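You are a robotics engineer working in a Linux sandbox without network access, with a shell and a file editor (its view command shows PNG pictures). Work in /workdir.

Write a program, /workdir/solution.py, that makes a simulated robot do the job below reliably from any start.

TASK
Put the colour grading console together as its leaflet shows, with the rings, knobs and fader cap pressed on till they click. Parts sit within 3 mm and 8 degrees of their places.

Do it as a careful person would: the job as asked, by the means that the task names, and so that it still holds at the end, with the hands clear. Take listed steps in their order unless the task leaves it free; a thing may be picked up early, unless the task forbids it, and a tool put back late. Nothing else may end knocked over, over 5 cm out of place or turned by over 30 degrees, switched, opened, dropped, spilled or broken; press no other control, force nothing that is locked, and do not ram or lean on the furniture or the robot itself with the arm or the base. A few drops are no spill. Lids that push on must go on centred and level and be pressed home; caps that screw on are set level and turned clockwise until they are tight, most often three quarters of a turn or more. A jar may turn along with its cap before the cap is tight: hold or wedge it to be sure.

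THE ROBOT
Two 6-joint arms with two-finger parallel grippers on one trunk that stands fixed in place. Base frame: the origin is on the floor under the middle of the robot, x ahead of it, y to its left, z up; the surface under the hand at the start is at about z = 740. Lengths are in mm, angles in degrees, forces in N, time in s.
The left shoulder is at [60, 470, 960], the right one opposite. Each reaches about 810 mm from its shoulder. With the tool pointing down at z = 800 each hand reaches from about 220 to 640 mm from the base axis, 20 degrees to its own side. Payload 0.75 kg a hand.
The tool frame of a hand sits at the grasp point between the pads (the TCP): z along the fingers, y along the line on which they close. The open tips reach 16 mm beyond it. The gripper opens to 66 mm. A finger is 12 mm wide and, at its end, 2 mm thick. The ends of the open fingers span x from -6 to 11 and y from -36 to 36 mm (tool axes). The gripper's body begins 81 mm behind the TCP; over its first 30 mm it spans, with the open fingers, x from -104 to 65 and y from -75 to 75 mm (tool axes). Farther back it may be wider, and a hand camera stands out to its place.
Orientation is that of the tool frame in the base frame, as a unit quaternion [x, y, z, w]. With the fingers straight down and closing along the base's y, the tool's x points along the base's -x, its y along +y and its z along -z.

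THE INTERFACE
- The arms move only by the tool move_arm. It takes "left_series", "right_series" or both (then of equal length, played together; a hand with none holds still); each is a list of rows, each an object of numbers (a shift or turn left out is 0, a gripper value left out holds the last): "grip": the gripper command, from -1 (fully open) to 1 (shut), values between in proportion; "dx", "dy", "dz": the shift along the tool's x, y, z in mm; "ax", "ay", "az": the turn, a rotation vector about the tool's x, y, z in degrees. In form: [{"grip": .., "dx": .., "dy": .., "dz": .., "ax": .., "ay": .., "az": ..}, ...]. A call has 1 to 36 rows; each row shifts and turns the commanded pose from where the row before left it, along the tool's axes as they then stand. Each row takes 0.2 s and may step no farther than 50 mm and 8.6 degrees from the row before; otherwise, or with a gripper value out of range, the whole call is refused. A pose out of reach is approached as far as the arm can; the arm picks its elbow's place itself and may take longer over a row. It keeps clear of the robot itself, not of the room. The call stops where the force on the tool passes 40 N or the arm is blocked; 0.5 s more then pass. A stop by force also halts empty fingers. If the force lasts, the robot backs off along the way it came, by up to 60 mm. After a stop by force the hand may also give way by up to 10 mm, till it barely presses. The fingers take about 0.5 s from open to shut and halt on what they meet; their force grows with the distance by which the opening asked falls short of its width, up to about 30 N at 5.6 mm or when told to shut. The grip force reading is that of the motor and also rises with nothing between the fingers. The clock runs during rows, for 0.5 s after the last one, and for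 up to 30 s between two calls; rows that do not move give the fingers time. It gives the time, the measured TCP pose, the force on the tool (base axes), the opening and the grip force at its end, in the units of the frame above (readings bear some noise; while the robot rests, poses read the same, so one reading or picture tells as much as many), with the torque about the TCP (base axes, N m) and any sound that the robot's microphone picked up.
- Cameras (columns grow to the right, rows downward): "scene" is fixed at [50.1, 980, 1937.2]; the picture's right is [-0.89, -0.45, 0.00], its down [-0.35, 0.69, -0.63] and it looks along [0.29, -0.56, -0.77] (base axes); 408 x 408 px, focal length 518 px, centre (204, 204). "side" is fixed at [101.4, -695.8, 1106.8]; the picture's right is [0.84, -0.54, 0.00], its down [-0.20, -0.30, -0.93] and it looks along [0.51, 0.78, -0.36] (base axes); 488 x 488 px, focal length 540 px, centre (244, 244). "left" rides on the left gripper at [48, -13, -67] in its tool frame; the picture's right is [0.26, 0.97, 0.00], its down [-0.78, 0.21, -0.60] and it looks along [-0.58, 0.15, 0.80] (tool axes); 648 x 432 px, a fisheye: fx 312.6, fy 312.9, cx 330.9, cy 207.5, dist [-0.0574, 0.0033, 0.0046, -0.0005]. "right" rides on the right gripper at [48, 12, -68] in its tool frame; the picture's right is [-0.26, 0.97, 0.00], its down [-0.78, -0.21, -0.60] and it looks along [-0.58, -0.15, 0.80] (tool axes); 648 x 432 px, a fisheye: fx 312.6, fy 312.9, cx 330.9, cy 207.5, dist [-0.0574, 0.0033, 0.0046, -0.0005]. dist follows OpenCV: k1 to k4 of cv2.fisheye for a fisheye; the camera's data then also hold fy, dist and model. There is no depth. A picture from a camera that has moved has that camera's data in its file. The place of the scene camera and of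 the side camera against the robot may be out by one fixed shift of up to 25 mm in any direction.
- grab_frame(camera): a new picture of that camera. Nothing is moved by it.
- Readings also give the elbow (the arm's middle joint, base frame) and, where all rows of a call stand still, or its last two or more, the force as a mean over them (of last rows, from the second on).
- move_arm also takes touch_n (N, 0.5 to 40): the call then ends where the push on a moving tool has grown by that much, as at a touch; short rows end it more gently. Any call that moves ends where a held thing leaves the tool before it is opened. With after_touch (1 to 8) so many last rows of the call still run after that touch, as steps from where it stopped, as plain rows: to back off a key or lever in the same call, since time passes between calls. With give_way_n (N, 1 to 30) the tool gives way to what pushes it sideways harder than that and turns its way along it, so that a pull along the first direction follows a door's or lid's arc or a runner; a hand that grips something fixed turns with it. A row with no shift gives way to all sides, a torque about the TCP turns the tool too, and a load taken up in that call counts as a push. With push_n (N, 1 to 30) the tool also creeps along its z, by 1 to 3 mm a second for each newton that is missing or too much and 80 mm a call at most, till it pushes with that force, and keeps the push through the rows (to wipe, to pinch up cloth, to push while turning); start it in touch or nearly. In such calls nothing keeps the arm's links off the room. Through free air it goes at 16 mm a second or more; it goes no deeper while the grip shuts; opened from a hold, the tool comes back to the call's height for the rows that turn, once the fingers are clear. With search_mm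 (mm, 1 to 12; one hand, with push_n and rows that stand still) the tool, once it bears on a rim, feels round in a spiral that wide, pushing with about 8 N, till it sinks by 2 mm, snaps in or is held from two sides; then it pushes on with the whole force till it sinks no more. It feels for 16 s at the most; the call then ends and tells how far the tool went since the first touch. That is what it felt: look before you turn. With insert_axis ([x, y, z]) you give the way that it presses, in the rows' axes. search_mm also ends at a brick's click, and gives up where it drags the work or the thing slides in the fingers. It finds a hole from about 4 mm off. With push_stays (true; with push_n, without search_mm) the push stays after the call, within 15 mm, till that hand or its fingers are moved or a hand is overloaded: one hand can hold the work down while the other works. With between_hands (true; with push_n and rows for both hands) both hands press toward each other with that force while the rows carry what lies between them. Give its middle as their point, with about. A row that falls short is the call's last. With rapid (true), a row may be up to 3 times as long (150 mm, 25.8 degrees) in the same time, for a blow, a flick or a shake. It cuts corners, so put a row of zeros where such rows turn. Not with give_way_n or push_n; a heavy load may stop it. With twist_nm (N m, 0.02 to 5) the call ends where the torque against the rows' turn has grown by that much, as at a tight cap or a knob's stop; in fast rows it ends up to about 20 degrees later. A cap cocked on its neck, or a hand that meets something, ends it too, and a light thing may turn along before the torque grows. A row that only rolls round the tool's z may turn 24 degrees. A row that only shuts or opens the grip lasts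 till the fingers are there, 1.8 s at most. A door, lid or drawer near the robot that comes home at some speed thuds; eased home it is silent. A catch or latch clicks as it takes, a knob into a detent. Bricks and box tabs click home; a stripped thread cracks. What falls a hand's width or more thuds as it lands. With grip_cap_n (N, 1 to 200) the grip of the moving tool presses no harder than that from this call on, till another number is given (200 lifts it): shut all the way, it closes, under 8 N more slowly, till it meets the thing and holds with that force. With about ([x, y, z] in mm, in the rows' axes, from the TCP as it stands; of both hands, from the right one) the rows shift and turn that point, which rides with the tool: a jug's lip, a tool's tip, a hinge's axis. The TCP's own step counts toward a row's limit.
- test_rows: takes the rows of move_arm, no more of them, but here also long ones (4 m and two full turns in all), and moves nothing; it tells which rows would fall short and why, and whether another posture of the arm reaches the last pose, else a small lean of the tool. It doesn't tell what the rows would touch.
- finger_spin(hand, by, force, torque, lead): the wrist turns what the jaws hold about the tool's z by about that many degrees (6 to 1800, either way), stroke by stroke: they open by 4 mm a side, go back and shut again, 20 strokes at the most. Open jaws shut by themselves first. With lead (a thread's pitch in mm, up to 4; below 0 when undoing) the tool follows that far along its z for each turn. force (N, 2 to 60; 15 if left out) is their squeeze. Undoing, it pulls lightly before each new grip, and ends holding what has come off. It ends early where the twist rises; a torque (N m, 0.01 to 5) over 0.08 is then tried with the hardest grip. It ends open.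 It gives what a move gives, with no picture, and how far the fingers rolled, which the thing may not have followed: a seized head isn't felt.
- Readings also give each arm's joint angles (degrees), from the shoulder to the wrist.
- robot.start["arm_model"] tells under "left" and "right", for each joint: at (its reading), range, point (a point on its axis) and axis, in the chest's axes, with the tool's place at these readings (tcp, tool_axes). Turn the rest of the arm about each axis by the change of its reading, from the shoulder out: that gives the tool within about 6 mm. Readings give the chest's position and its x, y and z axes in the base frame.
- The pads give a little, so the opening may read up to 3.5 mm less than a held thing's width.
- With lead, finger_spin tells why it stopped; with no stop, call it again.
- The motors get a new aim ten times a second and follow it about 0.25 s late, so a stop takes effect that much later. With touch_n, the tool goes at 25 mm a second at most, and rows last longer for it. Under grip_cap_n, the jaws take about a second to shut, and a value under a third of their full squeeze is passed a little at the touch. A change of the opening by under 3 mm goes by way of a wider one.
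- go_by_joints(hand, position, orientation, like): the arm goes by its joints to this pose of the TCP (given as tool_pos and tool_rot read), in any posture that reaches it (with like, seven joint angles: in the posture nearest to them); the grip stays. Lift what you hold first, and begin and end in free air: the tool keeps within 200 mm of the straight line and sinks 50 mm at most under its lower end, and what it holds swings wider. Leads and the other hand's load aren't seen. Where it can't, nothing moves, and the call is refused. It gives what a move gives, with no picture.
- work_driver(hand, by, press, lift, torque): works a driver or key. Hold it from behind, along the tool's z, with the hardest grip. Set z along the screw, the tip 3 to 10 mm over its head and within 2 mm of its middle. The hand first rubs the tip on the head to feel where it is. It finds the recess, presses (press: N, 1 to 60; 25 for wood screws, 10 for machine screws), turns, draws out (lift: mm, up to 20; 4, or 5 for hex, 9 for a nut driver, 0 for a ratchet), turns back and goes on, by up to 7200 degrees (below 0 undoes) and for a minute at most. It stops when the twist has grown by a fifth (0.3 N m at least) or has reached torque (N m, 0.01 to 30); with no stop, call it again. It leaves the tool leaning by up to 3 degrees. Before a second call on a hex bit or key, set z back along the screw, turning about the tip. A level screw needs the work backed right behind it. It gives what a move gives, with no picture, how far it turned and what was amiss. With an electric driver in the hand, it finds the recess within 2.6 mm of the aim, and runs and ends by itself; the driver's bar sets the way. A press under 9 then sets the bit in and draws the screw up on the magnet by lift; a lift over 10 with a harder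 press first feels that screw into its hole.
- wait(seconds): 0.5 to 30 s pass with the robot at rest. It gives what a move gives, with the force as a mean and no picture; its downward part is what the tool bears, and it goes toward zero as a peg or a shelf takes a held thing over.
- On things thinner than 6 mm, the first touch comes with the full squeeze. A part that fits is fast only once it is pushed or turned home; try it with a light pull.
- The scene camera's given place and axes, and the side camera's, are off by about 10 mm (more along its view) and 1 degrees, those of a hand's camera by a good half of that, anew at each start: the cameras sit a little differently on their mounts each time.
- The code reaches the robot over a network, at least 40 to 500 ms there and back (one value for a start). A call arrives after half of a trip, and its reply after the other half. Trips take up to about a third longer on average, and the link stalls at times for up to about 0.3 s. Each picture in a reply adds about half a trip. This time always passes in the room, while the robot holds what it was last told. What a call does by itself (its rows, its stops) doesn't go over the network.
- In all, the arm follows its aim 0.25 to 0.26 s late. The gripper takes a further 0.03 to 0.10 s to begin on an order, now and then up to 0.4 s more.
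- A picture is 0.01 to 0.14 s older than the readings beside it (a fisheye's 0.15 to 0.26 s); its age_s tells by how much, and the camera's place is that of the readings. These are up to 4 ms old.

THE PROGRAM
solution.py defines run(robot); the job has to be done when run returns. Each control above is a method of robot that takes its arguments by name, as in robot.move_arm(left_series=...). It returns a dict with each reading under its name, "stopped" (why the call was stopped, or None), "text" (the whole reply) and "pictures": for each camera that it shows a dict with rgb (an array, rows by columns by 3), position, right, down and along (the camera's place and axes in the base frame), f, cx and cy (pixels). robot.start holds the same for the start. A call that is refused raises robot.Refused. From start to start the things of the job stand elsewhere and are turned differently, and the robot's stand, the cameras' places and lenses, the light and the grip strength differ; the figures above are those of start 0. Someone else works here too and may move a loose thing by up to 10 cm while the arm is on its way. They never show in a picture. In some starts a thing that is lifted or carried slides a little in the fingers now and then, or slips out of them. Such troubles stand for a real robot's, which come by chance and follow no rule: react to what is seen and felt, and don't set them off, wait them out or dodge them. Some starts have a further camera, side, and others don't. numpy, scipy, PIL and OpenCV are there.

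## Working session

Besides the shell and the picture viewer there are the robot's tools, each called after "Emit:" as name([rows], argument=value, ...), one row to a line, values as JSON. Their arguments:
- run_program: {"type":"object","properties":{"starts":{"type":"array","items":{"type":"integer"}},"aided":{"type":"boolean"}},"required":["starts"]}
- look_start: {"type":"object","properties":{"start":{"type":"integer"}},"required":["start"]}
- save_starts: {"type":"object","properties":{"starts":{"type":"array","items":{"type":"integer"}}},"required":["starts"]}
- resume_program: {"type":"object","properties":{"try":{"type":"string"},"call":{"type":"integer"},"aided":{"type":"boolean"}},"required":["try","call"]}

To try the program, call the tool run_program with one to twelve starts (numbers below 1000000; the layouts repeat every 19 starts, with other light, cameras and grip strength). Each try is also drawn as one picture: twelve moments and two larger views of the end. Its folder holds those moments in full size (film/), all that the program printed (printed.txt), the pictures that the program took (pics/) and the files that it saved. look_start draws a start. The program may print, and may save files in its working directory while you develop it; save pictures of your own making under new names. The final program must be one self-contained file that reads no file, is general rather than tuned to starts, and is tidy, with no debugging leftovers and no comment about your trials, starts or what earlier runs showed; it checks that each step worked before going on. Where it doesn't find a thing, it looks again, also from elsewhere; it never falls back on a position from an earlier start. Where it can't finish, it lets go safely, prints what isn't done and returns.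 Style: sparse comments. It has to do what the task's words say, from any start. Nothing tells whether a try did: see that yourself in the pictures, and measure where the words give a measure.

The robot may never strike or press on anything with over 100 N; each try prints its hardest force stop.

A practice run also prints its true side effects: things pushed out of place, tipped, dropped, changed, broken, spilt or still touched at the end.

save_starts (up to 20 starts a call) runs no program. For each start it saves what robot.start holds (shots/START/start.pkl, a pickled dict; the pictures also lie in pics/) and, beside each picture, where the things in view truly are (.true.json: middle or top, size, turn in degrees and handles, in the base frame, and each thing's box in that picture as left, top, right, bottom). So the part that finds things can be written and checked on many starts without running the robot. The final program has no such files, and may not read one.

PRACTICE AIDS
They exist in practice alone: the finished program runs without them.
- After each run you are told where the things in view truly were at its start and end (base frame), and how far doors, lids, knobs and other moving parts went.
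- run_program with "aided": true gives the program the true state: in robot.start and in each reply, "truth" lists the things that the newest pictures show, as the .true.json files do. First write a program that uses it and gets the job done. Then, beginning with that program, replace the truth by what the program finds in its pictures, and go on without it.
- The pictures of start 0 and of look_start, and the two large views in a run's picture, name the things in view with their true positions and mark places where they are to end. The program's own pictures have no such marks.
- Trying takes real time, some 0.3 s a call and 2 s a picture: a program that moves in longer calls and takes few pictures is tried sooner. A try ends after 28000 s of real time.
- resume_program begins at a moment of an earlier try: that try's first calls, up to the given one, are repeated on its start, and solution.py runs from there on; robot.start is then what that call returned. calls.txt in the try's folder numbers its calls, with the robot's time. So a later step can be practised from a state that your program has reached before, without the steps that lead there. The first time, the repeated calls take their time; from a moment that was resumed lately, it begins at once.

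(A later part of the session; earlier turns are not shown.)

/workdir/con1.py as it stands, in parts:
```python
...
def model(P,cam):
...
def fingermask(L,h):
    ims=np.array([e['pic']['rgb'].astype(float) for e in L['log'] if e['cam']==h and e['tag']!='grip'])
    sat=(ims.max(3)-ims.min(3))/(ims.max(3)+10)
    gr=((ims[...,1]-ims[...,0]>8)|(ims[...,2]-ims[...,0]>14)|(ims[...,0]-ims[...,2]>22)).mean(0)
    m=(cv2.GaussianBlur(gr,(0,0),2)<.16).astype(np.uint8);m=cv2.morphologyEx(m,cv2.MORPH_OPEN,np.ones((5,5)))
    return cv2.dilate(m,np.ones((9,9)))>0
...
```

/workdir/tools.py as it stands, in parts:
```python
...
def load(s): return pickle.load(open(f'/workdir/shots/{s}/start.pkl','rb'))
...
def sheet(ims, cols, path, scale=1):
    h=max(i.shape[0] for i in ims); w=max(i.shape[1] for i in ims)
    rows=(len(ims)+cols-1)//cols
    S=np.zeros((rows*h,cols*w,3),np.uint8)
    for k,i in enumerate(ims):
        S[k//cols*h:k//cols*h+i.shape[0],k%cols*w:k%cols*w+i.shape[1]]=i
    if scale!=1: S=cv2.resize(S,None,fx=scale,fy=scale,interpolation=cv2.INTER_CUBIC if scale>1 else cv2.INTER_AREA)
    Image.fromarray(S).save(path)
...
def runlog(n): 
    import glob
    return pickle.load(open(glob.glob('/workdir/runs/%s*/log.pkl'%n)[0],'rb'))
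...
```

```bash
cd /workdir
cat > c_geom.py <<'E'
"""Assembles the colour grading console: balls, rings, trim knobs, fader cap.

Both hand cameras and arms are first calibrated on the console's printed face.
Lengths are in mm, angles in degrees, poses are (position, rotation matrix).
"""
import cv2
import numpy as np
from scipy.optimize import least_squares
from scipy.spatial.transform import Rotation

UP = np.array([0.0, 0.0, 1.0])
TABLE = 740.0


def vec(*v):
    return np.array(v, float)


def unit(v):
    return v / np.maximum(np.linalg.norm(v, axis=-1, keepdims=True), 1e-9)


def turn(degrees):
    return cv2.Rodrigues(np.radians(np.asarray(degrees, float)))[0]


def turn_of(R):
    return np.degrees(Rotation.from_matrix(R).as_rotvec())


def square(R):
    u, _, v = np.linalg.svd(R)
    return u @ v


def wrap(a):
    return (a + 180.0) % 360.0 - 180.0


def chain(a, b):
    return a[0] + a[1] @ b[0], a[1] @ b[1]


def inverse(a):
    return -a[1].T @ a[0], a[1].T


def nudge(a, x):
    return a[0] + x[:3], turn(x[3:]) @ a[1]


def gap(a, b):
    return np.r_[b[0] - a[0], turn_of(b[1] @ a[1].T)]


def flat_pose(x, y, z, yaw):
    return vec(x, y, z), turn([0, 0, yaw])


def yaw_of(R):
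    return np.degrees(np.arctan2(R[1, 0], R[0, 0]))


def circle(n):
    a = np.arange(n) * 2 * np.pi / n
    return np.stack([np.cos(a), np.sin(a), np.zeros(n)], 1)


def span(a, b, n):
    t = (np.arange(n)[:, None] + 0.5) / n
    return np.asarray(a, float) * (1 - t) + np.asarray(b, float) * t


def tool_frame(heading, lean):
    """Fingers down, leaning towards `heading`; the camera is on the side away from it."""
    return turn([0, 0, heading]) @ turn([0, -lean, 0]) @ np.diag([-1.0, 1.0, -1.0])


E
cat > c_pic.py <<'E'
# ---------------------------------------------------------------- pictures

class Picture:
    """A fisheye picture; `free` marks the pixels that the fingers don't hide."""

    def __init__(self, data):
        self.rgb = np.asarray(data["rgb"])[..., :3].astype(np.float32)
        self.focal = vec(data["f"], data.get("fy", data["f"]))
        self.centre = vec(data["cx"], data["cy"])
        self.dist = np.asarray(data["dist"], float)
        self.read_pose = vec(*data["position"]), square(np.stack([data["right"], data["down"], data["along"]], 1))
        rows, cols = self.rgb.shape[:2]
        v, u = np.mgrid[:rows, :cols]
        self.lens = (np.hypot(u - self.centre[0], v - self.centre[1]) < 0.98 * self.focal[0]) \
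            & (u > 3) & (v > 3) & (u < cols - 4) & (v < rows - 4)
        self.free = self.lens

    def bend(self, t):
        k, s = self.dist, t * t
        return 1 + s * (k[0] + s * (k[1] + s * (k[2] + s * k[3])))

    def pixels(self, points, camera):
        p = (points - camera[0]) @ camera[1]
        r = np.hypot(p[..., 0], p[..., 1]) + 1e-9
        t = np.arctan2(r, p[..., 2])
        return p[..., :2] * (t * self.bend(np.minimum(t, 1.5)) / r)[..., None] * self.focal + self.centre

    def rays(self, pixels, camera):
        p = (np.asarray(pixels, float) - self.centre) / self.focal
        t = d = np.linalg.norm(p, axis=-1, keepdims=True) + 1e-9
        for _ in range(8):
            t = d / self.bend(t)
        return np.concatenate([np.sin(t) * p / d, np.cos(t)], -1) @ camera[1].T

    def shows(self, pixels, mask=None):
        mask = self.free if mask is None else mask
        at = np.clip(np.round(pixels), 0, [mask.shape[1] - 1, mask.shape[0] - 1]).astype(int)
        return mask[at[..., 1], at[..., 0]]

    def normals(self, points, along, outward, camera):
        """Pixels of outline points, and the outline's outward normals in the picture."""
        at = self.pixels(points, camera)
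        t = unit(self.pixels(points + 0.05 * along, camera) - at)
        n = np.stack([t[:, 1], -t[:, 0]], 1)
        side = ((self.pixels(points + 0.05 * outward, camera) - at) * n).sum(1)
        return at, n * np.where(side < 0, -1.0, 1.0)[:, None]

    def from_above(self, camera, z, xs, ys):
        x, y = np.meshgrid(xs, ys, indexing="ij")
        at = self.pixels(np.stack([x, y, np.full_like(x, z)], -1), camera)
        return sample(self.rgb, at), self.shows(at)


def sample(image, at):
    at = at.astype(np.float32)
    return cv2.remap(image, at[..., 0], at[..., 1], cv2.INTER_LINEAR, borderMode=cv2.BORDER_REPLICATE)


def find_edges(image, at, normals, reach, contrast=None, least=8.0):
    """The nearest strong edge along each normal, to a fraction of a pixel.

    `contrast` is the expected colour inside less that outside; without it any step counts.
    """
    s = np.arange(-reach - 2, reach + 2.01, 0.5)
    line = at[:, None] + s[None, :, None] * normals[:, None]
    across = 1.5 * normals[:, None, ::-1] * [1, -1]
    profile = (sample(image, line) + sample(image, line + across) + sample(image, line - across)) / 3
    profile = profile.reshape(len(at), len(s), -1)
    step = profile[:, :-4] - profile[:, 4:]
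    step = (step[:, :-2] + 2 * step[:, 1:-1] + step[:, 2:]) / 4
    g = np.linalg.norm(step, axis=2) if contrast is None else (step * unit(contrast)[..., None, :]).sum(2)
    s = s[3:-3]
    i, k = np.arange(len(at)), np.argmax((g * np.exp(-0.5 * (s / reach) ** 2))[:, 1:-1], 1) + 1
    a, b, c = g[i, k - 1], g[i, k], g[i, k + 1]
    shift = s[k] + 0.5 * np.clip(0.5 * (a - c) / np.minimum(a - 2 * b + c, -1e-6), -0.5, 0.5)
    return at + shift[:, None] * normals, (b >= a) & (b >= c) & (b > least)


def robust_fit(miss, x, stiffness, scale, home=None):
    """Gauss-Newton with Cauchy weights, x tied to `home`. Gives x, the misses and the information."""
    home = x if home is None else home
    r = miss(x)
    J = np.stack([(miss(x + 1e-3 * e) - r) / 1e-3 for e in np.eye(len(x))], 1)
    prior, step = np.diag(np.asarray(stiffness, float) ** 2), np.zeros(len(x))
    for soft in (4, 2, 1, 1, 1, 1):
        w = 1 / (1 + ((r + J @ step) / (soft * scale)) ** 2)
        info = J.T @ (J * w[:, None])
        step = -np.linalg.solve(info + prior, J.T @ (w * r) + prior @ (x - home))
    return x + step, miss(x + step), info


E
cat > c_console.py <<'E'
# ---------------------------------------------------------------- the console
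# Its frame: origin in the middle of the face, x towards HIGHLIGHTS, y towards the knobs.

FACE_HEIGHT = 32.0
CASE = (149.4, 83.7)
SOCKETS = [vec(-95, -30, 0), vec(0, -30, 0), vec(95, -30, 0)]
SHAFTS = {"red": vec(-118, 52, 0), "green": vec(-70, 52, 0), "blue": vec(-22, 52, 0)}
FADER = vec(108, 52, 0)
POST_HEIGHT = 14.0
DISC, COLLAR = 14.54, 22.5
DISPLAY = (8.92, 71.24, 36.83, 66.99)
LABELS = {"grey": (-36.0, 36.0, -79.0, -64.1), "white": (58.8, 130.8, -79.0, -64.1)}
PAINT = {"face": vec(84, 88, 104), "red": vec(185, 55, 48), "green": vec(62, 120, 75), "blue": vec(60, 90, 150),
         "display": vec(60, 57, 56), "white": vec(205, 200, 190), "grey": vec(130, 126, 124),
         "collar": vec(32, 30, 30), "table": vec(140, 165, 135)}


def console_edges(eye):
    """Points on the edges seen from `eye`, with their outward directions and contrasts."""
    found = []

    def add(points, outward, contrast):
        found.append((points, np.broadcast_to(outward, points.shape), np.broadcast_to(contrast, points.shape)))

    def box(x0, x1, y0, y1, nx, ny, paint):
        for y, s in ((y0, -1), (y1, 1)):
            add(span((x0 + 1.5, y, 0), (x1 - 1.5, y, 0), nx), vec(0, s, 0), PAINT[paint] - PAINT["face"])
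        for x, s in ((x0, -1), (x1, 1)):
            add(span((x, y0 + 1.5, 0), (x, y1 - 1.5, 0), ny), vec(s, 0, 0), PAINT[paint] - PAINT["face"])

    for colour, middle in SHAFTS.items():
        add(middle + DISC * circle(32), circle(32), PAINT[colour] - PAINT["face"])
    box(*DISPLAY, 16, 9, "display")
    for paint, corners in LABELS.items():
        box(*corners, 14, 4, paint)
    for s in (-1, 1):
        for y0, y1 in ((31, 44), (62, 74)):
            x = FADER[0] + 0.14 + 1.75 * s
            add(span((x, y0, 0), (x, y1, 0), 4), vec(s, 0, 0), PAINT["display"] - PAINT["face"])
    for middle in SOCKETS:
        points = middle + COLLAR * circle(36)
        far = ((eye - points) * circle(36)).sum(1) < 0
        add(points + np.outer(far, 1.9 * UP), circle(36), PAINT["collar"] - PAINT["face"])
    for a, b, out, n in (((-140, 83.2), (140, 83.2), (0, 1), 40), ((-140, -84.2), (140, -84.2), (0, -1), 40),
                         ((CASE[0], -78), (CASE[0], 78), (1, 0), 24), ((-CASE[0], -78), (-CASE[0], 78), (-1, 0), 24)):
        if (eye[:2] - a) @ out < 0:
            add(span((*a, -1.75), (*b, -1.75), n), vec(*out, 0), vec(-0.5, -1, 0.8))
    return [np.vstack(column) for column in zip(*found)]


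class ConsoleFit:
    """The camera's pose in the console's frame, from the edges in one picture."""

    def __init__(self, picture, camera, reaches, hidden=None, trust=0.02):
        x = np.zeros(6)
        self.camera, self.hits, self.share, self.info = camera, 0, 0.0, np.zeros((6, 6))
        for reach in reaches:
            now = nudge(camera, x)
            points, outward, contrast = console_edges(now[0])
            at, normals = picture.normals(points, np.cross(UP, outward), outward, now)
            seen = picture.shows(at) & ~(hidden(points, now[0]) if hidden else False)
            edge, good = find_edges(picture.rgb, at, normals, reach, contrast)
            good &= seen
            if good.sum() < 20:
                return
            x, miss, info = robust_fit(
                lambda v: ((picture.pixels(points[good], nudge(camera, v)) - edge[good]) * normals[good]).sum(1),
                x, trust * vec(1, 1, 1, 3, 3, 3), max(0.35, reach / 6), np.zeros(6))
        self.camera, self.info = nudge(camera, x), info
        self.hits = int((abs(miss) < 0.7).sum())
        self.share = self.hits / seen.sum()

    def sound(self, hits=60):
        return self.hits >= hits and self.share > 0.55


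def contrasts(rgb):
    """Brightness and two colour differences, all free of the exposure."""
    log = np.log(rgb + 12.0)
    return np.stack([log.mean(-1) * 0.6, log[..., 1] - log[..., 2], log[..., 0] - log[..., 1]], -1).astype(np.float32)


def console_guesses(picture, camera, count=4):
    """Likely poses of the console, from matching a drawing of it to the view from above."""
    cell = 4.0
    xs, ys = np.arange(0, 1000, cell), np.arange(-600, 500, cell)
    view, seen = picture.from_above(camera, TABLE + FACE_HEIGHT, xs, ys)
    view, seen = contrasts(view), seen.astype(np.float32)
    side = np.arange(-50, 51) * cell
    grid = np.stack(np.meshgrid(side, side, indexing="ij"), -1)
    guesses = []
    for yaw in range(-180, 180, 5):
        x, y = np.moveaxis(grid @ turn([0, 0, yaw])[:2, :2], -1, 0)
        drawing = np.where(((abs(x) < CASE[0]) & (abs(y) < CASE[1]))[..., None], PAINT["face"], PAINT["table"])
        for paint, (x0, x1, y0, y1) in [("display", DISPLAY), *LABELS.items()]:
            drawing[(x > x0) & (x < x1) & (y > y0) & (y < y1)] = PAINT[paint]
        for paint, middle, radius in [(c, m, DISC) for c, m in SHAFTS.items()] + [("collar", m, COLLAR) for m in SOCKETS]:
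            drawing[np.hypot(x - middle[0], y - middle[1]) < radius] = PAINT[paint]
        inside = ((abs(x) < CASE[0] + 22) & (abs(y) < CASE[1] + 22)).astype(np.float32)
        drawing = cv2.GaussianBlur(contrasts(drawing), (0, 0), 1.0) * inside[..., None]

        def match(a, b):
            return cv2.filter2D(a, -1, b, borderType=cv2.BORDER_CONSTANT)

        n = match(seen, inside) + 1.0
        both, own, other = 0.0, match(seen * (view ** 2).sum(-1), inside), match(seen, (drawing ** 2).sum(-1))
        for k in range(3):
            a, b = match(seen * view[..., k], inside), match(seen, drawing[..., k])
            both = both + match(seen * view[..., k], drawing[..., k]) - a * b / n
            own, other = own - a * a / n, other - b * b / n
        score = both / np.sqrt(np.maximum(own, 5) * np.maximum(other, 5)) * np.minimum(1, 2.2 * n / inside.sum())
        i, j = np.unravel_index(score.argmax(), score.shape)
        guesses.append((score[i, j], xs[i], ys[j], yaw))
    return [flat_pose(x, y, TABLE + FACE_HEIGHT, yaw) for _, x, y, yaw in sorted(guesses, reverse=True)[:count]]


def seek_console(picture, camera, console=None, hidden=None):
    """Fits the console near where it is expected, else wherever it is."""
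    fits = []
    if console is not None:
        expected = chain(inverse(console), camera)
        for reaches in ((4, 3, 2), (14, 10, 6, 4, 2.5, 2)):
            fits.append(ConsoleFit(picture, expected, reaches, hidden))
            if fits[-1].sound() and fits[-1].share > 0.7:
                return fits[-1]
    for guess in console_guesses(picture, camera):
        fits.append(ConsoleFit(picture, chain(inverse(guess), camera), (16, 12, 10, 7, 5, 3, 2.5, 2), hidden))
    return max(fits, key=lambda fit: fit.hits)


E
cat > c_kin.py <<'E'
# ---------------------------------------------------------------- kinematics

class Linkage:
    """The six joints of an arm as its motors read them."""

    def __init__(self, model, chest):
        self.used = [i for i, axis in enumerate(model["axis"]) if np.any(axis)]
        self.at = np.array(model["at"], float)[self.used]
        self.range = np.array(model["range"], float)[self.used]
        self.points = np.array(model["point"], float)[self.used] + chest
        self.axes = unit(np.array(model["axis"], float)[self.used])
        self.tool = vec(*model["tcp"]) + chest, square(np.array(model["tool_axes"], float).T)
        self.shoulder = self.points[1]
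        self.hand = np.linalg.norm(self.tool[0] - self.points[4])

    def solve(self, q):
        pose, points, axes = (np.zeros(3), np.eye(3)), [], []
        for point, axis, angle in zip(self.points, self.axes, q - self.at):
            points.append(pose[0] + pose[1] @ point)
            axes.append(pose[1] @ axis)
            R = turn(axis * angle)
            pose = chain(pose, (point - R @ point, R))
        return chain(pose, self.tool), np.array(points), np.array(axes)

    def pose(self, q):
        return self.solve(q)[0]

    def jacobian(self, q):
        pose, points, axes = self.solve(q)
        return np.vstack([np.radians(np.cross(axes, pose[0] - points)).T, axes.T])

    def weight_torques(self, q):
        pose, points, axes = self.solve(q)
        masses = ((0.4 * points[1] + 0.6 * points[2], 8.0, 1), ((points[2] + points[4]) / 2, 7.0, 2),
                  (points[4] + 80 * pose[1][:, 2], 8.0, 5))
        return sum(np.cross(axes, middle - points)[:, 2] * -w * (np.arange(6) <= last) for middle, w, last in masses) / 1000

    def bearing(self, p):
        return np.degrees(np.arctan2(p[1] - self.shoulder[1], p[0] - self.shoulder[0]))

    def stretch(self, pose):
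        return np.linalg.norm(pose[0] - self.hand * pose[1][:, 2] - self.shoulder)

    def joints(self, pose, q=None):
        """Joint angles for a pose with the elbow up; near q if that is given."""
        if q is None:
            q = vec(0, 35, 75, 0, 55, 0)
            q[0] = self.at[0] + self.axes[0, 2] * (self.bearing(pose[0]) - self.bearing(self.points[4]))
            now, _, axes = self.solve(q)
            q[5] = axes[5, 2] * wrap(yaw_of(pose[1][:, 1:]) - yaw_of(now[1][:, 1:]))
        for _ in range(40):
            step = np.linalg.solve(self.jacobian(q), gap(self.pose(q), pose))
            q = q + step / max(1, abs(step).max() / 12)
            q[2] = max(q[2], 14.0)
            if abs(step).max() < 1e-4:
                break
        return wrap(q)


E
cat > t_core.py <<'E'
exec(''.join(open('/workdir/'+f).read() for f in('c_geom.py','c_pic.py','c_console.py','c_kin.py')))
from tools import runlog,load
import pickle,time
np.set_printoptions(suppress=True,linewidth=170,precision=2)
from con1 import fingermask
if __name__=='__main__':
  for h in('left','right'):
    M=[]
    for s in range(19):
        d=load(s);k=Linkage(d['arm_model'][h],vec(0,0,960));m=chain(inverse(k.tool),Picture(d['pictures'][h]).read_pose);M.append(np.r_[m[0],turn_of(m[1])])
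    print(h,np.mean(M,0).round(3).tolist(),np.std(M,0))
  out=[]
  for nm in('003_start0','003_start1','003_start5'):
    L=runlog(nm);M={h:fingermask(L,h) for h in('left','right')};o=''
    t=time.time()
    for i,e in enumerate(L['log']):
        if e['cam'] not in M or (e['tag']=='grip' and e['r'][e['hand']+'_opening']<60): continue
        P=Picture(e['pic']);P.free=P.lens&~M[e['cam']]
        f=seek_console(P,P.read_pose)
        o+=' %d:%.2f'%(f.hits,f.share);out.append((nm,i,f.camera,f.info,f.hits,f.share))
    print(nm,o,time.time()-t)
  pickle.dump(out,open('tmp/fits.pkl','wb'))
E
python3 t_core.py
```

```text
left [47.658, -12.567, -67.519, -31.146, -23.979, 72.427] [0.33 0.34 0.17 0.05 0.04 0.04]
right [47.548, 12.514, -68.462, -25.672, -33.369, 100.788] [0.2  0.16 0.17 0.05 0.04 0.04]<string>:230: DeprecationWarning: Bitwise inversion '~' on bool is deprecated and will be removed in Python 3.16. This returns the bitwise inversion of the underlying int object and is usually not what you expect from negating a bool. Use the 'not' operator for boolean negation or ~int(x) if you really want the bitwise inversion of the underlying int.
Traceback (most recent call last):
  File "/workdir/t_core.py", line 19, in <module>
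    f=seek_console(P,P.read_pose)
  File "<string>", line 296, in seek_console
  File "<string>", line 232, in __init__
numpy._core._exceptions._UFuncOutputCastingError: Cannot cast ufunc 'bitwise_and' output from dtype('int64') to dtype('bool') with casting rule 'same_kind'
```

```bash
cd /workdir; python3 - <<'E'
s=open('c_console.py').read()
s=s.replace("seen = picture.shows(at) & ~(hidden(points, now[0]) if hidden else False)","seen = picture.shows(at)\n            if hidden:\n                seen &= ~hidden(points, now[0])")
open('c_console.py','w').write(s)
E
python3 t_core.py
```

```text
left [47.658, -12.567, -67.519, -31.146, -23.979, 72.427] [0.33 0.34 0.17 0.05 0.04 0.04]
right [47.548, 12.514, -68.462, -25.672, -33.369, 100.788] [0.2  0.16 0.17 0.05 0.04 0.04]
003_start0  221:0.70 226:0.72 52:0.22 237:0.83 148:0.72 174:0.70 163:0.72 210:0.80 170:0.65 61:0.31 233:0.75 130:0.88 194:0.72 207:0.71 260:0.74 234:0.71 251:0.80 282:0.78 238:0.76 159:0.78 204:0.76 305:0.82 191:0.72 195:0.74 246:0.83 191:0.81 225:0.78 195:0.79 175:0.71 245:0.75 271:0.82 231:0.77 156:0.86 160:0.75 84:0.38 122:0.82 54:0.50 164:0.85 105:0.36 120:0.91 211:0.81 179:0.87 176:0.86 193:0.85 183.2124845981598
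003_start1  100:0.41 93:0.43 55:0.13 102:0.27 56:0.14 62:0.15 191:0.43 49:0.18 103:0.31 71:0.16 36:0.20 86:0.22 137:0.85 73:0.86 72:0.37 77:0.38 136:0.73 127:0.86 202:0.90 125:0.32 93:0.32 178:0.84 92:0.21 89:0.22 100:0.27 106:0.24 131:0.32 48:0.36 78:0.19 60:0.15 127:0.73 231:0.83 123:0.30 94:0.21 0:0.00 19:0.10 32:0.21 141:0.45 176:0.94 87:0.31 18:0.07 100:0.85 0:0.00 181:0.90 181.97264313697815
003_start5  238:0.77 229:0.75 47:0.12 227:0.88 127:0.78 181:0.83 128:0.73 164:0.73 99:0.36 222:0.77 109:0.89 160:0.82 211:0.80 248:0.87 237:0.85 251:0.86 252:0.87 141:0.82 183:0.88 282:0.85 205:0.83 178:0.81 155:0.80 159:0.82 229:0.79 246:0.81 189:0.82 202:0.82 162:0.73 266:0.80 229:0.77 226:0.89 201:0.79 263:0.82 203:0.91 143:0.97 228:0.94 292:0.88 145:0.95 154:0.94 282:0.92 241:0.90 233:0.85 219:0.92 177.2609920501709
```

```bash
cd /workdir; cat > v1.py <<'E'
from t_core import *
from tools import sheet
L=runlog('003_start1');F=[f for f in pickle.load(open('tmp/fits.pkl','rb')) if f[0][-1]=='1'];ims=[]
for k in(0,6,12,30):
    nm,i,cam,*_=F[k];e=L['log'][i];P=Picture(e['pic']);im=e['pic']['rgb'].copy()
    m=fingermask(L,e['cam']);im[cv2.Canny(m.astype(np.uint8)*255,50,100)>0]=(255,255,0)
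    for u in P.pixels(console_edges(cam[0])[0],cam): cv2.circle(im,tuple(np.clip(u,-9,999).round().astype(int).tolist()),1,(255,0,255),-1)
    ims.append(im)
sheet(ims,2,'tmp/a.png')
E
python3 v1.py
```

```text
(no output)
```

View /workdir/tmp/a.png

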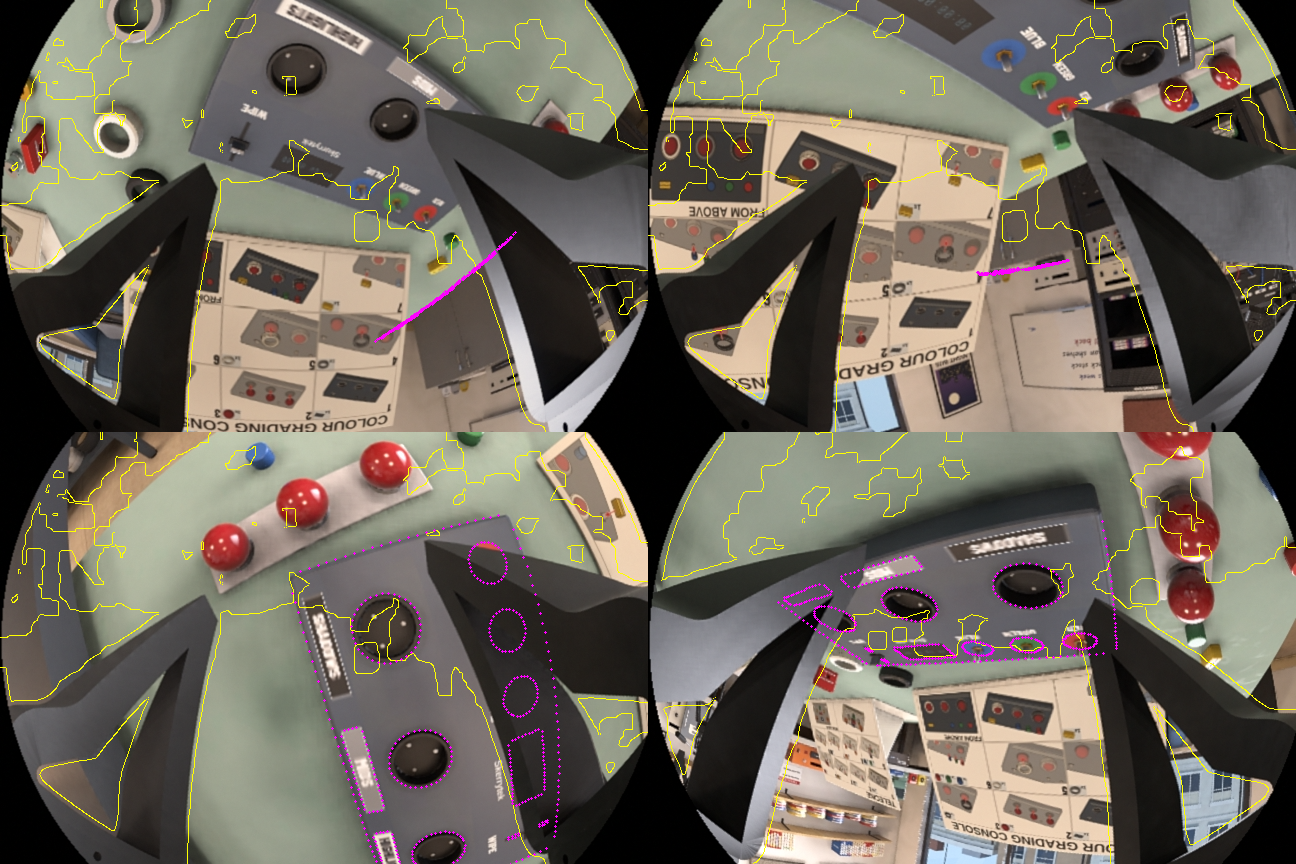

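```bash
cd /workdir; cat > c_cal.py <<'E'
# ---------------------------------------------------------------- calibration

class Calibration:
    """Joint offsets, sag and camera mount of each arm, fitted together with the console's place.

    An arm's values: 6 joint offsets, 4 sag factors (joints 2 to 5), 6 for the mount.
    """
    SPREAD = np.r_[0.8, 0.8, 0.8, 2.5, 2.5, 4.0, 0.08, 0.12, 0.3, 0.3, 7, 7, 7, 0.5, 0.5, 0.5]
    USUAL = np.r_[np.zeros(6), 0.0, -0.0, 0, -0.0, np.zeros(6)]
    NOISE = vec(0.25, 0.25, 0.25, 0.06, 0.06, 0.06)

    def __init__(self, linkages, mounts):
        self.linkages, self.mounts = linkages, mounts
        self.values = {side: self.USUAL.copy() for side in linkages}
        self.height, self.places, self.views, self.fingers = TABLE + FACE_HEIGHT, [], [], {}

    def mount(self, side, values=None):
        return nudge(self.mounts[side], (self.values[side] if values is None else values)[10:])

    def error(self, side, q, values=None, torques=None):
        values = self.values[side] if values is None else values
        torques = self.linkages[side].weight_torques(q) if torques is None else torques
        return values[:6] + np.r_[0, values[6:10], 0] * torques

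    def tool(self, side, q):
        return self.linkages[side].pose(q + self.error(side, q))

    def console(self):
        x, y, yaw = self.places[-1]
        return flat_pose(x, y, self.height, yaw)

    @classmethod
    def weights(cls, info):
        spread = 0.3 ** 2 * np.linalg.inv(info + 1e-6 * np.eye(6)) + np.diag(cls.NOISE ** 2)
        return np.linalg.cholesky(np.linalg.inv(spread)).T

    def add_view(self, side, q, fit, moved=False):
        if moved or not self.places:
            place = chain(chain(self.tool(side, q), self.mount(side)), inverse(fit.camera))
            self.places.append(vec(*place[0][:2], yaw_of(place[1])))
        self.views.append((side, q, self.linkages[side].weight_torques(q), fit.camera, self.weights(fit.info),
                           len(self.places) - 1))
        return self.solve()

    def add_fingers(self, side, mount, info):
        self.fingers[side] = mount, self.weights(info)
        self.solve()

    def solve(self):
        """Refits everything; gives how far the newest view is off, in mm."""
        sides, n = list(self.values), len(self.SPREAD)
        x = np.concatenate([*self.values.values(), [self.height], *self.places])
        own = {side: np.arange(n) + n * k for k, side in enumerate(sides)}
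        z = n * len(sides)

        def view_miss(x, side, q, torques, seen, _, k):
            values, (cx, cy, yaw) = x[own[side]], x[z + 1 + 3 * k:z + 4 + 3 * k]
            tool = self.linkages[side].pose(q + self.error(side, q, values, torques))
            return gap(seen, chain(inverse(flat_pose(cx, cy, x[z], yaw)), chain(tool, self.mount(side, values))))

        terms = [(lambda x, v=v: v[4] @ view_miss(x, *v), np.r_[own[v[0]], z, z + 1 + 3 * v[5] + np.arange(3)])
                 for v in self.views]
        terms += [(lambda x, s=s, m=m, w=w: w @ gap(m, self.mount(s, x[own[s]])), own[s][10:])
                  for s, (m, w) in self.fingers.items()]
        home = np.concatenate([self.USUAL] * len(sides) + [[TABLE + FACE_HEIGHT], *self.places])
        prior = np.concatenate([self.SPREAD] * len(sides) + [[2.0], np.full(3 * len(self.places), 100.0)]) ** -2.0
        for soft in (1e3, 30, 4):
            A, b = np.diag(prior), prior * (x - home)
            for miss, used in terms:
                r = miss(x)
                J = np.stack([(miss(x + 1e-3 * np.eye(len(x))[k]) - r) / 1e-3 for k in used], 1)
                w = 1 / (1 + r @ r / soft ** 2)
                A[np.ix_(used, used)] += w * J.T @ J
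                b[used] += w * J.T @ r
            x = x - np.linalg.solve(A, b)
        self.values = {side: x[own[side]] for side in sides}
        self.height, self.places = x[z], list(x[z + 1:].reshape(-1, 3))
        self.misses = [view_miss(x, *v) for v in self.views]
        self.spread = np.sqrt(np.diag(np.linalg.inv(A)))
        return np.linalg.norm(self.misses[-1][:3]) if self.views else 0.0


E
sed -i "s/'c_kin.py')/'c_kin.py','c_cal.py')/" t_core.py
cat > t_cal.py <<'E'
from t_core import *
from types import SimpleNamespace as NS
MOUNTS={'left':(vec(47.66,-12.57,-67.52),turn([-31.146,-23.979,72.427])),'right':(vec(47.55,12.51,-68.46),turn([-25.672,-33.369,100.788]))}
def links(L): return {h:Linkage(L['model'][h],vec(0,0,960)) for h in MOUNTS}
def picq(K,e):
    h=e['cam'];return K[h].joints(chain(Picture(e['pic']).read_pose,inverse(MOUNTS[h])),np.array(e['r'][h+'_joint angles'])[K[h].used])
if __name__=='__main__':
  F=pickle.load(open('tmp/fits.pkl','rb'));out={}
  for nm in('003_start0','003_start1','003_start5'):
    L=runlog(nm);K=links(L);C=Calibration(K,MOUNTS);sol=C.solve;C.solve=lambda:0
    for n,i,cam,info,hits,share in F:
        e=L['log'][i] if n==nm else None
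        if e and share>.65 and hits>70 and cam[0][2]>30: C.add_view(e['cam'],picq(K,e),NS(camera=cam,info=info))
    t=time.time();sol();sol();print(nm,len(C.views),time.time()-t,C.places,C.height,np.sqrt(np.mean(np.square(C.misses),0)))
    for h in K: print(h,C.values[h])
    print(C.spread[16:33]);out[nm]={h:C.mount(h) for h in K}
  pickle.dump(out,open('tmp/mounts.pkl','wb'))
E
python3 t_cal.py
```

```text
003_start0 38 1.1124224662780762 [array([490.13, -97.74, -83.64])] 773.7234105980315 [0.29 0.42 0.27 0.11 0.09 0.06]
left [-0.44 -0.5   0.48  0.34  0.02 -2.94  0.03 -0.05 -0.07 -0.25 -5.62  8.01 -4.29 -0.2  -0.4   0.02]
right [ 0.82  0.27 -0.07 -1.19 -0.65 -1.82 -0.02 -0.14  0.17 -0.    6.26 -0.02 -8.28 -0.47  0.18 -0.02]
[0.03 0.15 0.22 0.03 0.07 0.5  0.01 0.07 0.19 0.17 0.14 0.47 0.42 0.02 0.02 0.49 0.55]
003_start1 11 0.39516305923461914 [array([486.75, -81.39, -99.77])] 772.1334269699527 [0.29 0.34 0.39 0.1  0.08 0.07]
left [-0.43 -0.27 -0.07 -0.9   0.19  5.11  0.02  0.03  0.1  -0.08 -8.3   1.43  8.47 -0.69  0.38 -0.08]
right [-0.1   0.42 -0.26  2.17 -2.69  2.43 -0.02 -0.04  0.04 -0.09 -7.95  3.36  4.33  0.54 -0.37  0.01]
[0.12 0.42 0.36 0.12 0.22 0.52 0.02 0.1  0.29 0.26 0.92 0.91 1.29 0.15 0.19 0.5  1.33]
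003_start5 42 1.2282171249389648 [array([502.84, -77.61, -88.47])] 770.1026522126249 [0.35 0.38 0.48 0.1  0.08 0.07]
left [ 0.81  0.43 -0.03 -1.61 -0.73  4.17  0.   -0.05 -0.01 -0.04  8.12  1.6  -7.86 -0.24 -0.2  -0.08]
right [ 0.09  0.42 -0.16 -0.99  0.51  0.36 -0.01  0.05 -0.04  0.11 -5.32  3.29  6.04 -0.47  0.63 -0.01]
[0.03 0.15 0.2  0.03 0.07 0.5  0.01 0.06 0.18 0.16 0.16 0.38 0.4  0.02 0.02 0.5  0.52]
```

```bash
cd /workdir; cat > fing2.py <<'E'
from t_cal import *
from tools import sheet
MT=pickle.load(open('tmp/mounts.pkl','rb'))
def lines(F,op):
    T1,T2,B1,B2=vec(*F[0:3]),vec(*F[3:6]),vec(F[6],F[7],-35),vec(F[8],F[9],-45)
    P=[];A=[];O=[];G=[]
    for s in(-1,1):
        f=lambda p:p*[1,s,1]+[0,s*op/2,0]
        for g,(a,b,n,o,t0,t1) in enumerate(((T1,B1,16,(1,1,.6),.04,1),(T2,B2,18,(-1,-.3,.2),.04,1),(T1,T2,4,(0,0,1),.15,.85))):
            P.append(f(span(a+(b-a)*t0,a+(b-a)*t1,n)));A.append(np.tile(unit(f(b)-f(a)),(n,1)));O.append(np.tile(vec(*o)*[1,s,1],(n,1)));G+=[g+3*(s>0)]*n
    return np.vstack(P),np.vstack(A),np.vstack(O),np.array(G)
F=np.array([6.3,1.5,18.9,-.1,-.4,14.9,18.8,22.6,-25.7,7.3]);data=[];M={}
for nm in MT:
    L=runlog(nm)
    for h in MOUNTS:
        M[nm,h]=np.zeros(6)
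        for e in L['log']:
            if e['cam']==h and e['r'][h+'_opening']>30: data.append(((nm,h),Picture(e['pic']),e['r'][h+'_opening']))
keys=list(M)
for it,reach in enumerate((8,6,4,3,2,2)):
    obs=[]
    for k,P,op in data:
        cam=nudge(MT[k[0]][k[1]],M[k]);X,A,O,G=lines(F,op);at,n=P.normals(X,A,O,cam);e,g=find_edges(P.rgb,at,n,reach,least=15);g&=P.shows(at);obs.append((k,P,op,e,n,g,1 if op>60 else 4))
    def res(x,full=False):
        out=[((P.pixels(lines(x[:10],op)[0],nudge(MT[k[0]][k[1]],x[10+6*keys.index(k):][:6]))-e)*n).sum(1)*g*(1 if full else w*.3) for k,P,op,e,n,g,w in obs]
        if full: return np.array(out)
        return np.r_[np.concatenate(out),(x[10:].reshape(-1,6)/[.3,.5,.8,.1,.1,.5]).ravel()]
    x=np.r_[F,np.concatenate([M[k] for k in keys])]
    x,r,info=robust_fit(res,x,np.ones(len(x))*.05,.3 if it>2 else .6);F=x[:10]
    for i,k in enumerate(keys):M[k]=x[10+6*i:][:6]
r=res(x,True);print(F);[print(k,M[k]) for k in keys]
r[r==0]=np.nan
for k in keys[:2]+keys[4:]:
  for opn in(1,4): print(k,opn,np.nanmedian(r[[i for i,o in enumerate(obs) if o[0]==k and o[6]==opn]],0)[::3].round(1))
ims=[]
for i in(0,1,-1,-30):
    k,P,op=data[i];im=(255*(P.rgb/255)**.6).astype(np.uint8)
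    for u in P.pixels(lines(F,op)[0],nudge(MT[k[0]][k[1]],M[k])): cv2.circle(im,tuple(u.round().astype(int).tolist()),1,(255,0,255),-1)
    ims.append(im[60:400])
sheet(ims,2,'tmp/a.png')
E
python3 fing2.py 2>/dev/null
```

```text
[  8.12   0.65  17.92  -1.69   0.03  16.44  18.38  24.54 -23.86   6.14]
('003_start0', 'left') [ 0.25 -0.32  1.66 -0.2   0.06  0.23]
('003_start0', 'right') [ 0.19  0.19  0.94  0.16  0.01 -0.16]
('003_start1', 'left') [-0.04 -0.33 -0.59 -0.17  0.01  0.27]
('003_start1', 'right') [ 0.04  0.08  1.69  0.01 -0.06 -0.27]
('003_start5', 'left') [-0.35 -0.75 -0.49 -0.05 -0.01 -0.53]
('003_start5', 'right') [-0.05  0.4   0.04 -0.   -0.01  0.38]
('003_start0', 'left') 1 [ 0.1 -0.1 -0.   0.1  0.   0.5  0.1  0.   0.1  0.  -0.2 -0.   0.   0.1  0.4  0.1 -0.2 -0.2  0.   0.1 -0.  -0.1 -0.  -0.1  0.   0.2]
('003_start0', 'left') 4 [-0.2  nan -0.1 -0.6 -0.4  0.   0.1  0.1  0.2  0.3 -0.  -0.2  nan  0.4  0.   0.1  0.1  0.   0.1  0.1 -0.   0.1  0.7  0.1 -0.6 -0.1]
('003_start0', 'right') 1 [ 0.1  0.2  0.1 -0.  -0.2  0.1 -0.  -0.  -0.1  0.2  0.1  0.   0.  -0.1 -0.1  0.   0.1  0.1  0.1  0.2  0.1  0.1 -0.   0.3 -0.1  0. ]
('003_start0', 'right') 4 [ 0.1  nan  0.2  0.2  0.1  nan -0.  -0.1 -0.1  nan -0.1  0.2  nan  nan -0.5  nan  nan -0.4  nan -0.1 -0.   0.4  nan -0.1  nan -0.6]
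('003_start5', 'left') 1 [-0.  -0.1 -0.1 -0.1  0.1  0.6  0.1  0.1  0.1  0.1 -0.1  0.   0.1  0.2  0.1  0.1 -0.1 -0.1 -0.1 -0.1 -0.2 -0.1  0.   0.   0.3 -0.1]
('003_start5', 'left') 4 [-0.5 -0.1 -1.  -0.5 -0.5  0.2  0.4  0.4  0.4  0.5  nan  0.4 -0.1  nan -1.   0.1 -0.  -0.1 -0.1  0.4  0.   0.2  0.3  0.5  0.1  0.2]
('003_start5', 'right') 1 [ 0.2  0.1  0.  -0.1 -0.3 -0.1 -0.1  0.  -0.   0.   0.1  0.   0.1 -0.  -0.2 -0.   0.1  0.1  0.2  0.2  0.2 -0.1  0.1  0.1 -0.4 -0. ]
('003_start5', 'right') 4 [ 0.3  0.2  0.1  0.1 -0.   0.4 -0.2  nan  nan -0.1 -0.2 -0.2 -0.5 -0.4  nan -0.4  nan -0.  -0.5 -0.1  nan  nan -0.1 -0.3  nan  nan]
```

View /workdir/tmp/a.png

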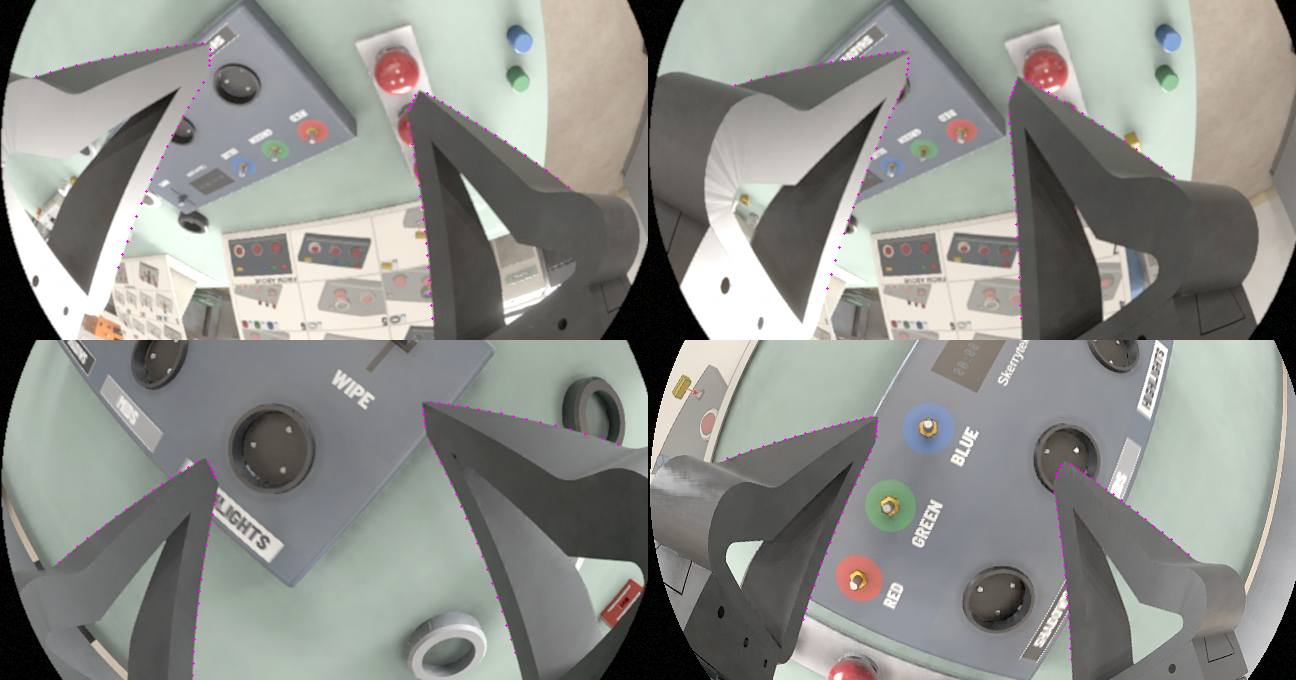

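```bash
cd /workdir; ls; wc -l c_*.py base.py tools.py t_core.py t_cal.py fing2.py
```

```text
base.py
c_cal.py
c_console.py
c_geom.py
c_kin.py
c_pic.py
con0.py
con1.py
con2.py
con3.py
e1.py
e2.py
fing1.py
fing2.py
fit1.py
fit2.py
kin.py
pics
runs
shots
solution.py
start0
t_cal.py
t_core.py
tmp
tools.py
v1.py
   82 c_cal.py
  132 c_console.py
   78 c_geom.py
   59 c_kin.py
   91 c_pic.py
   65 base.py
   43 tools.py
   22 t_core.py
   17 t_cal.py
   40 fing2.py
  629 total
```

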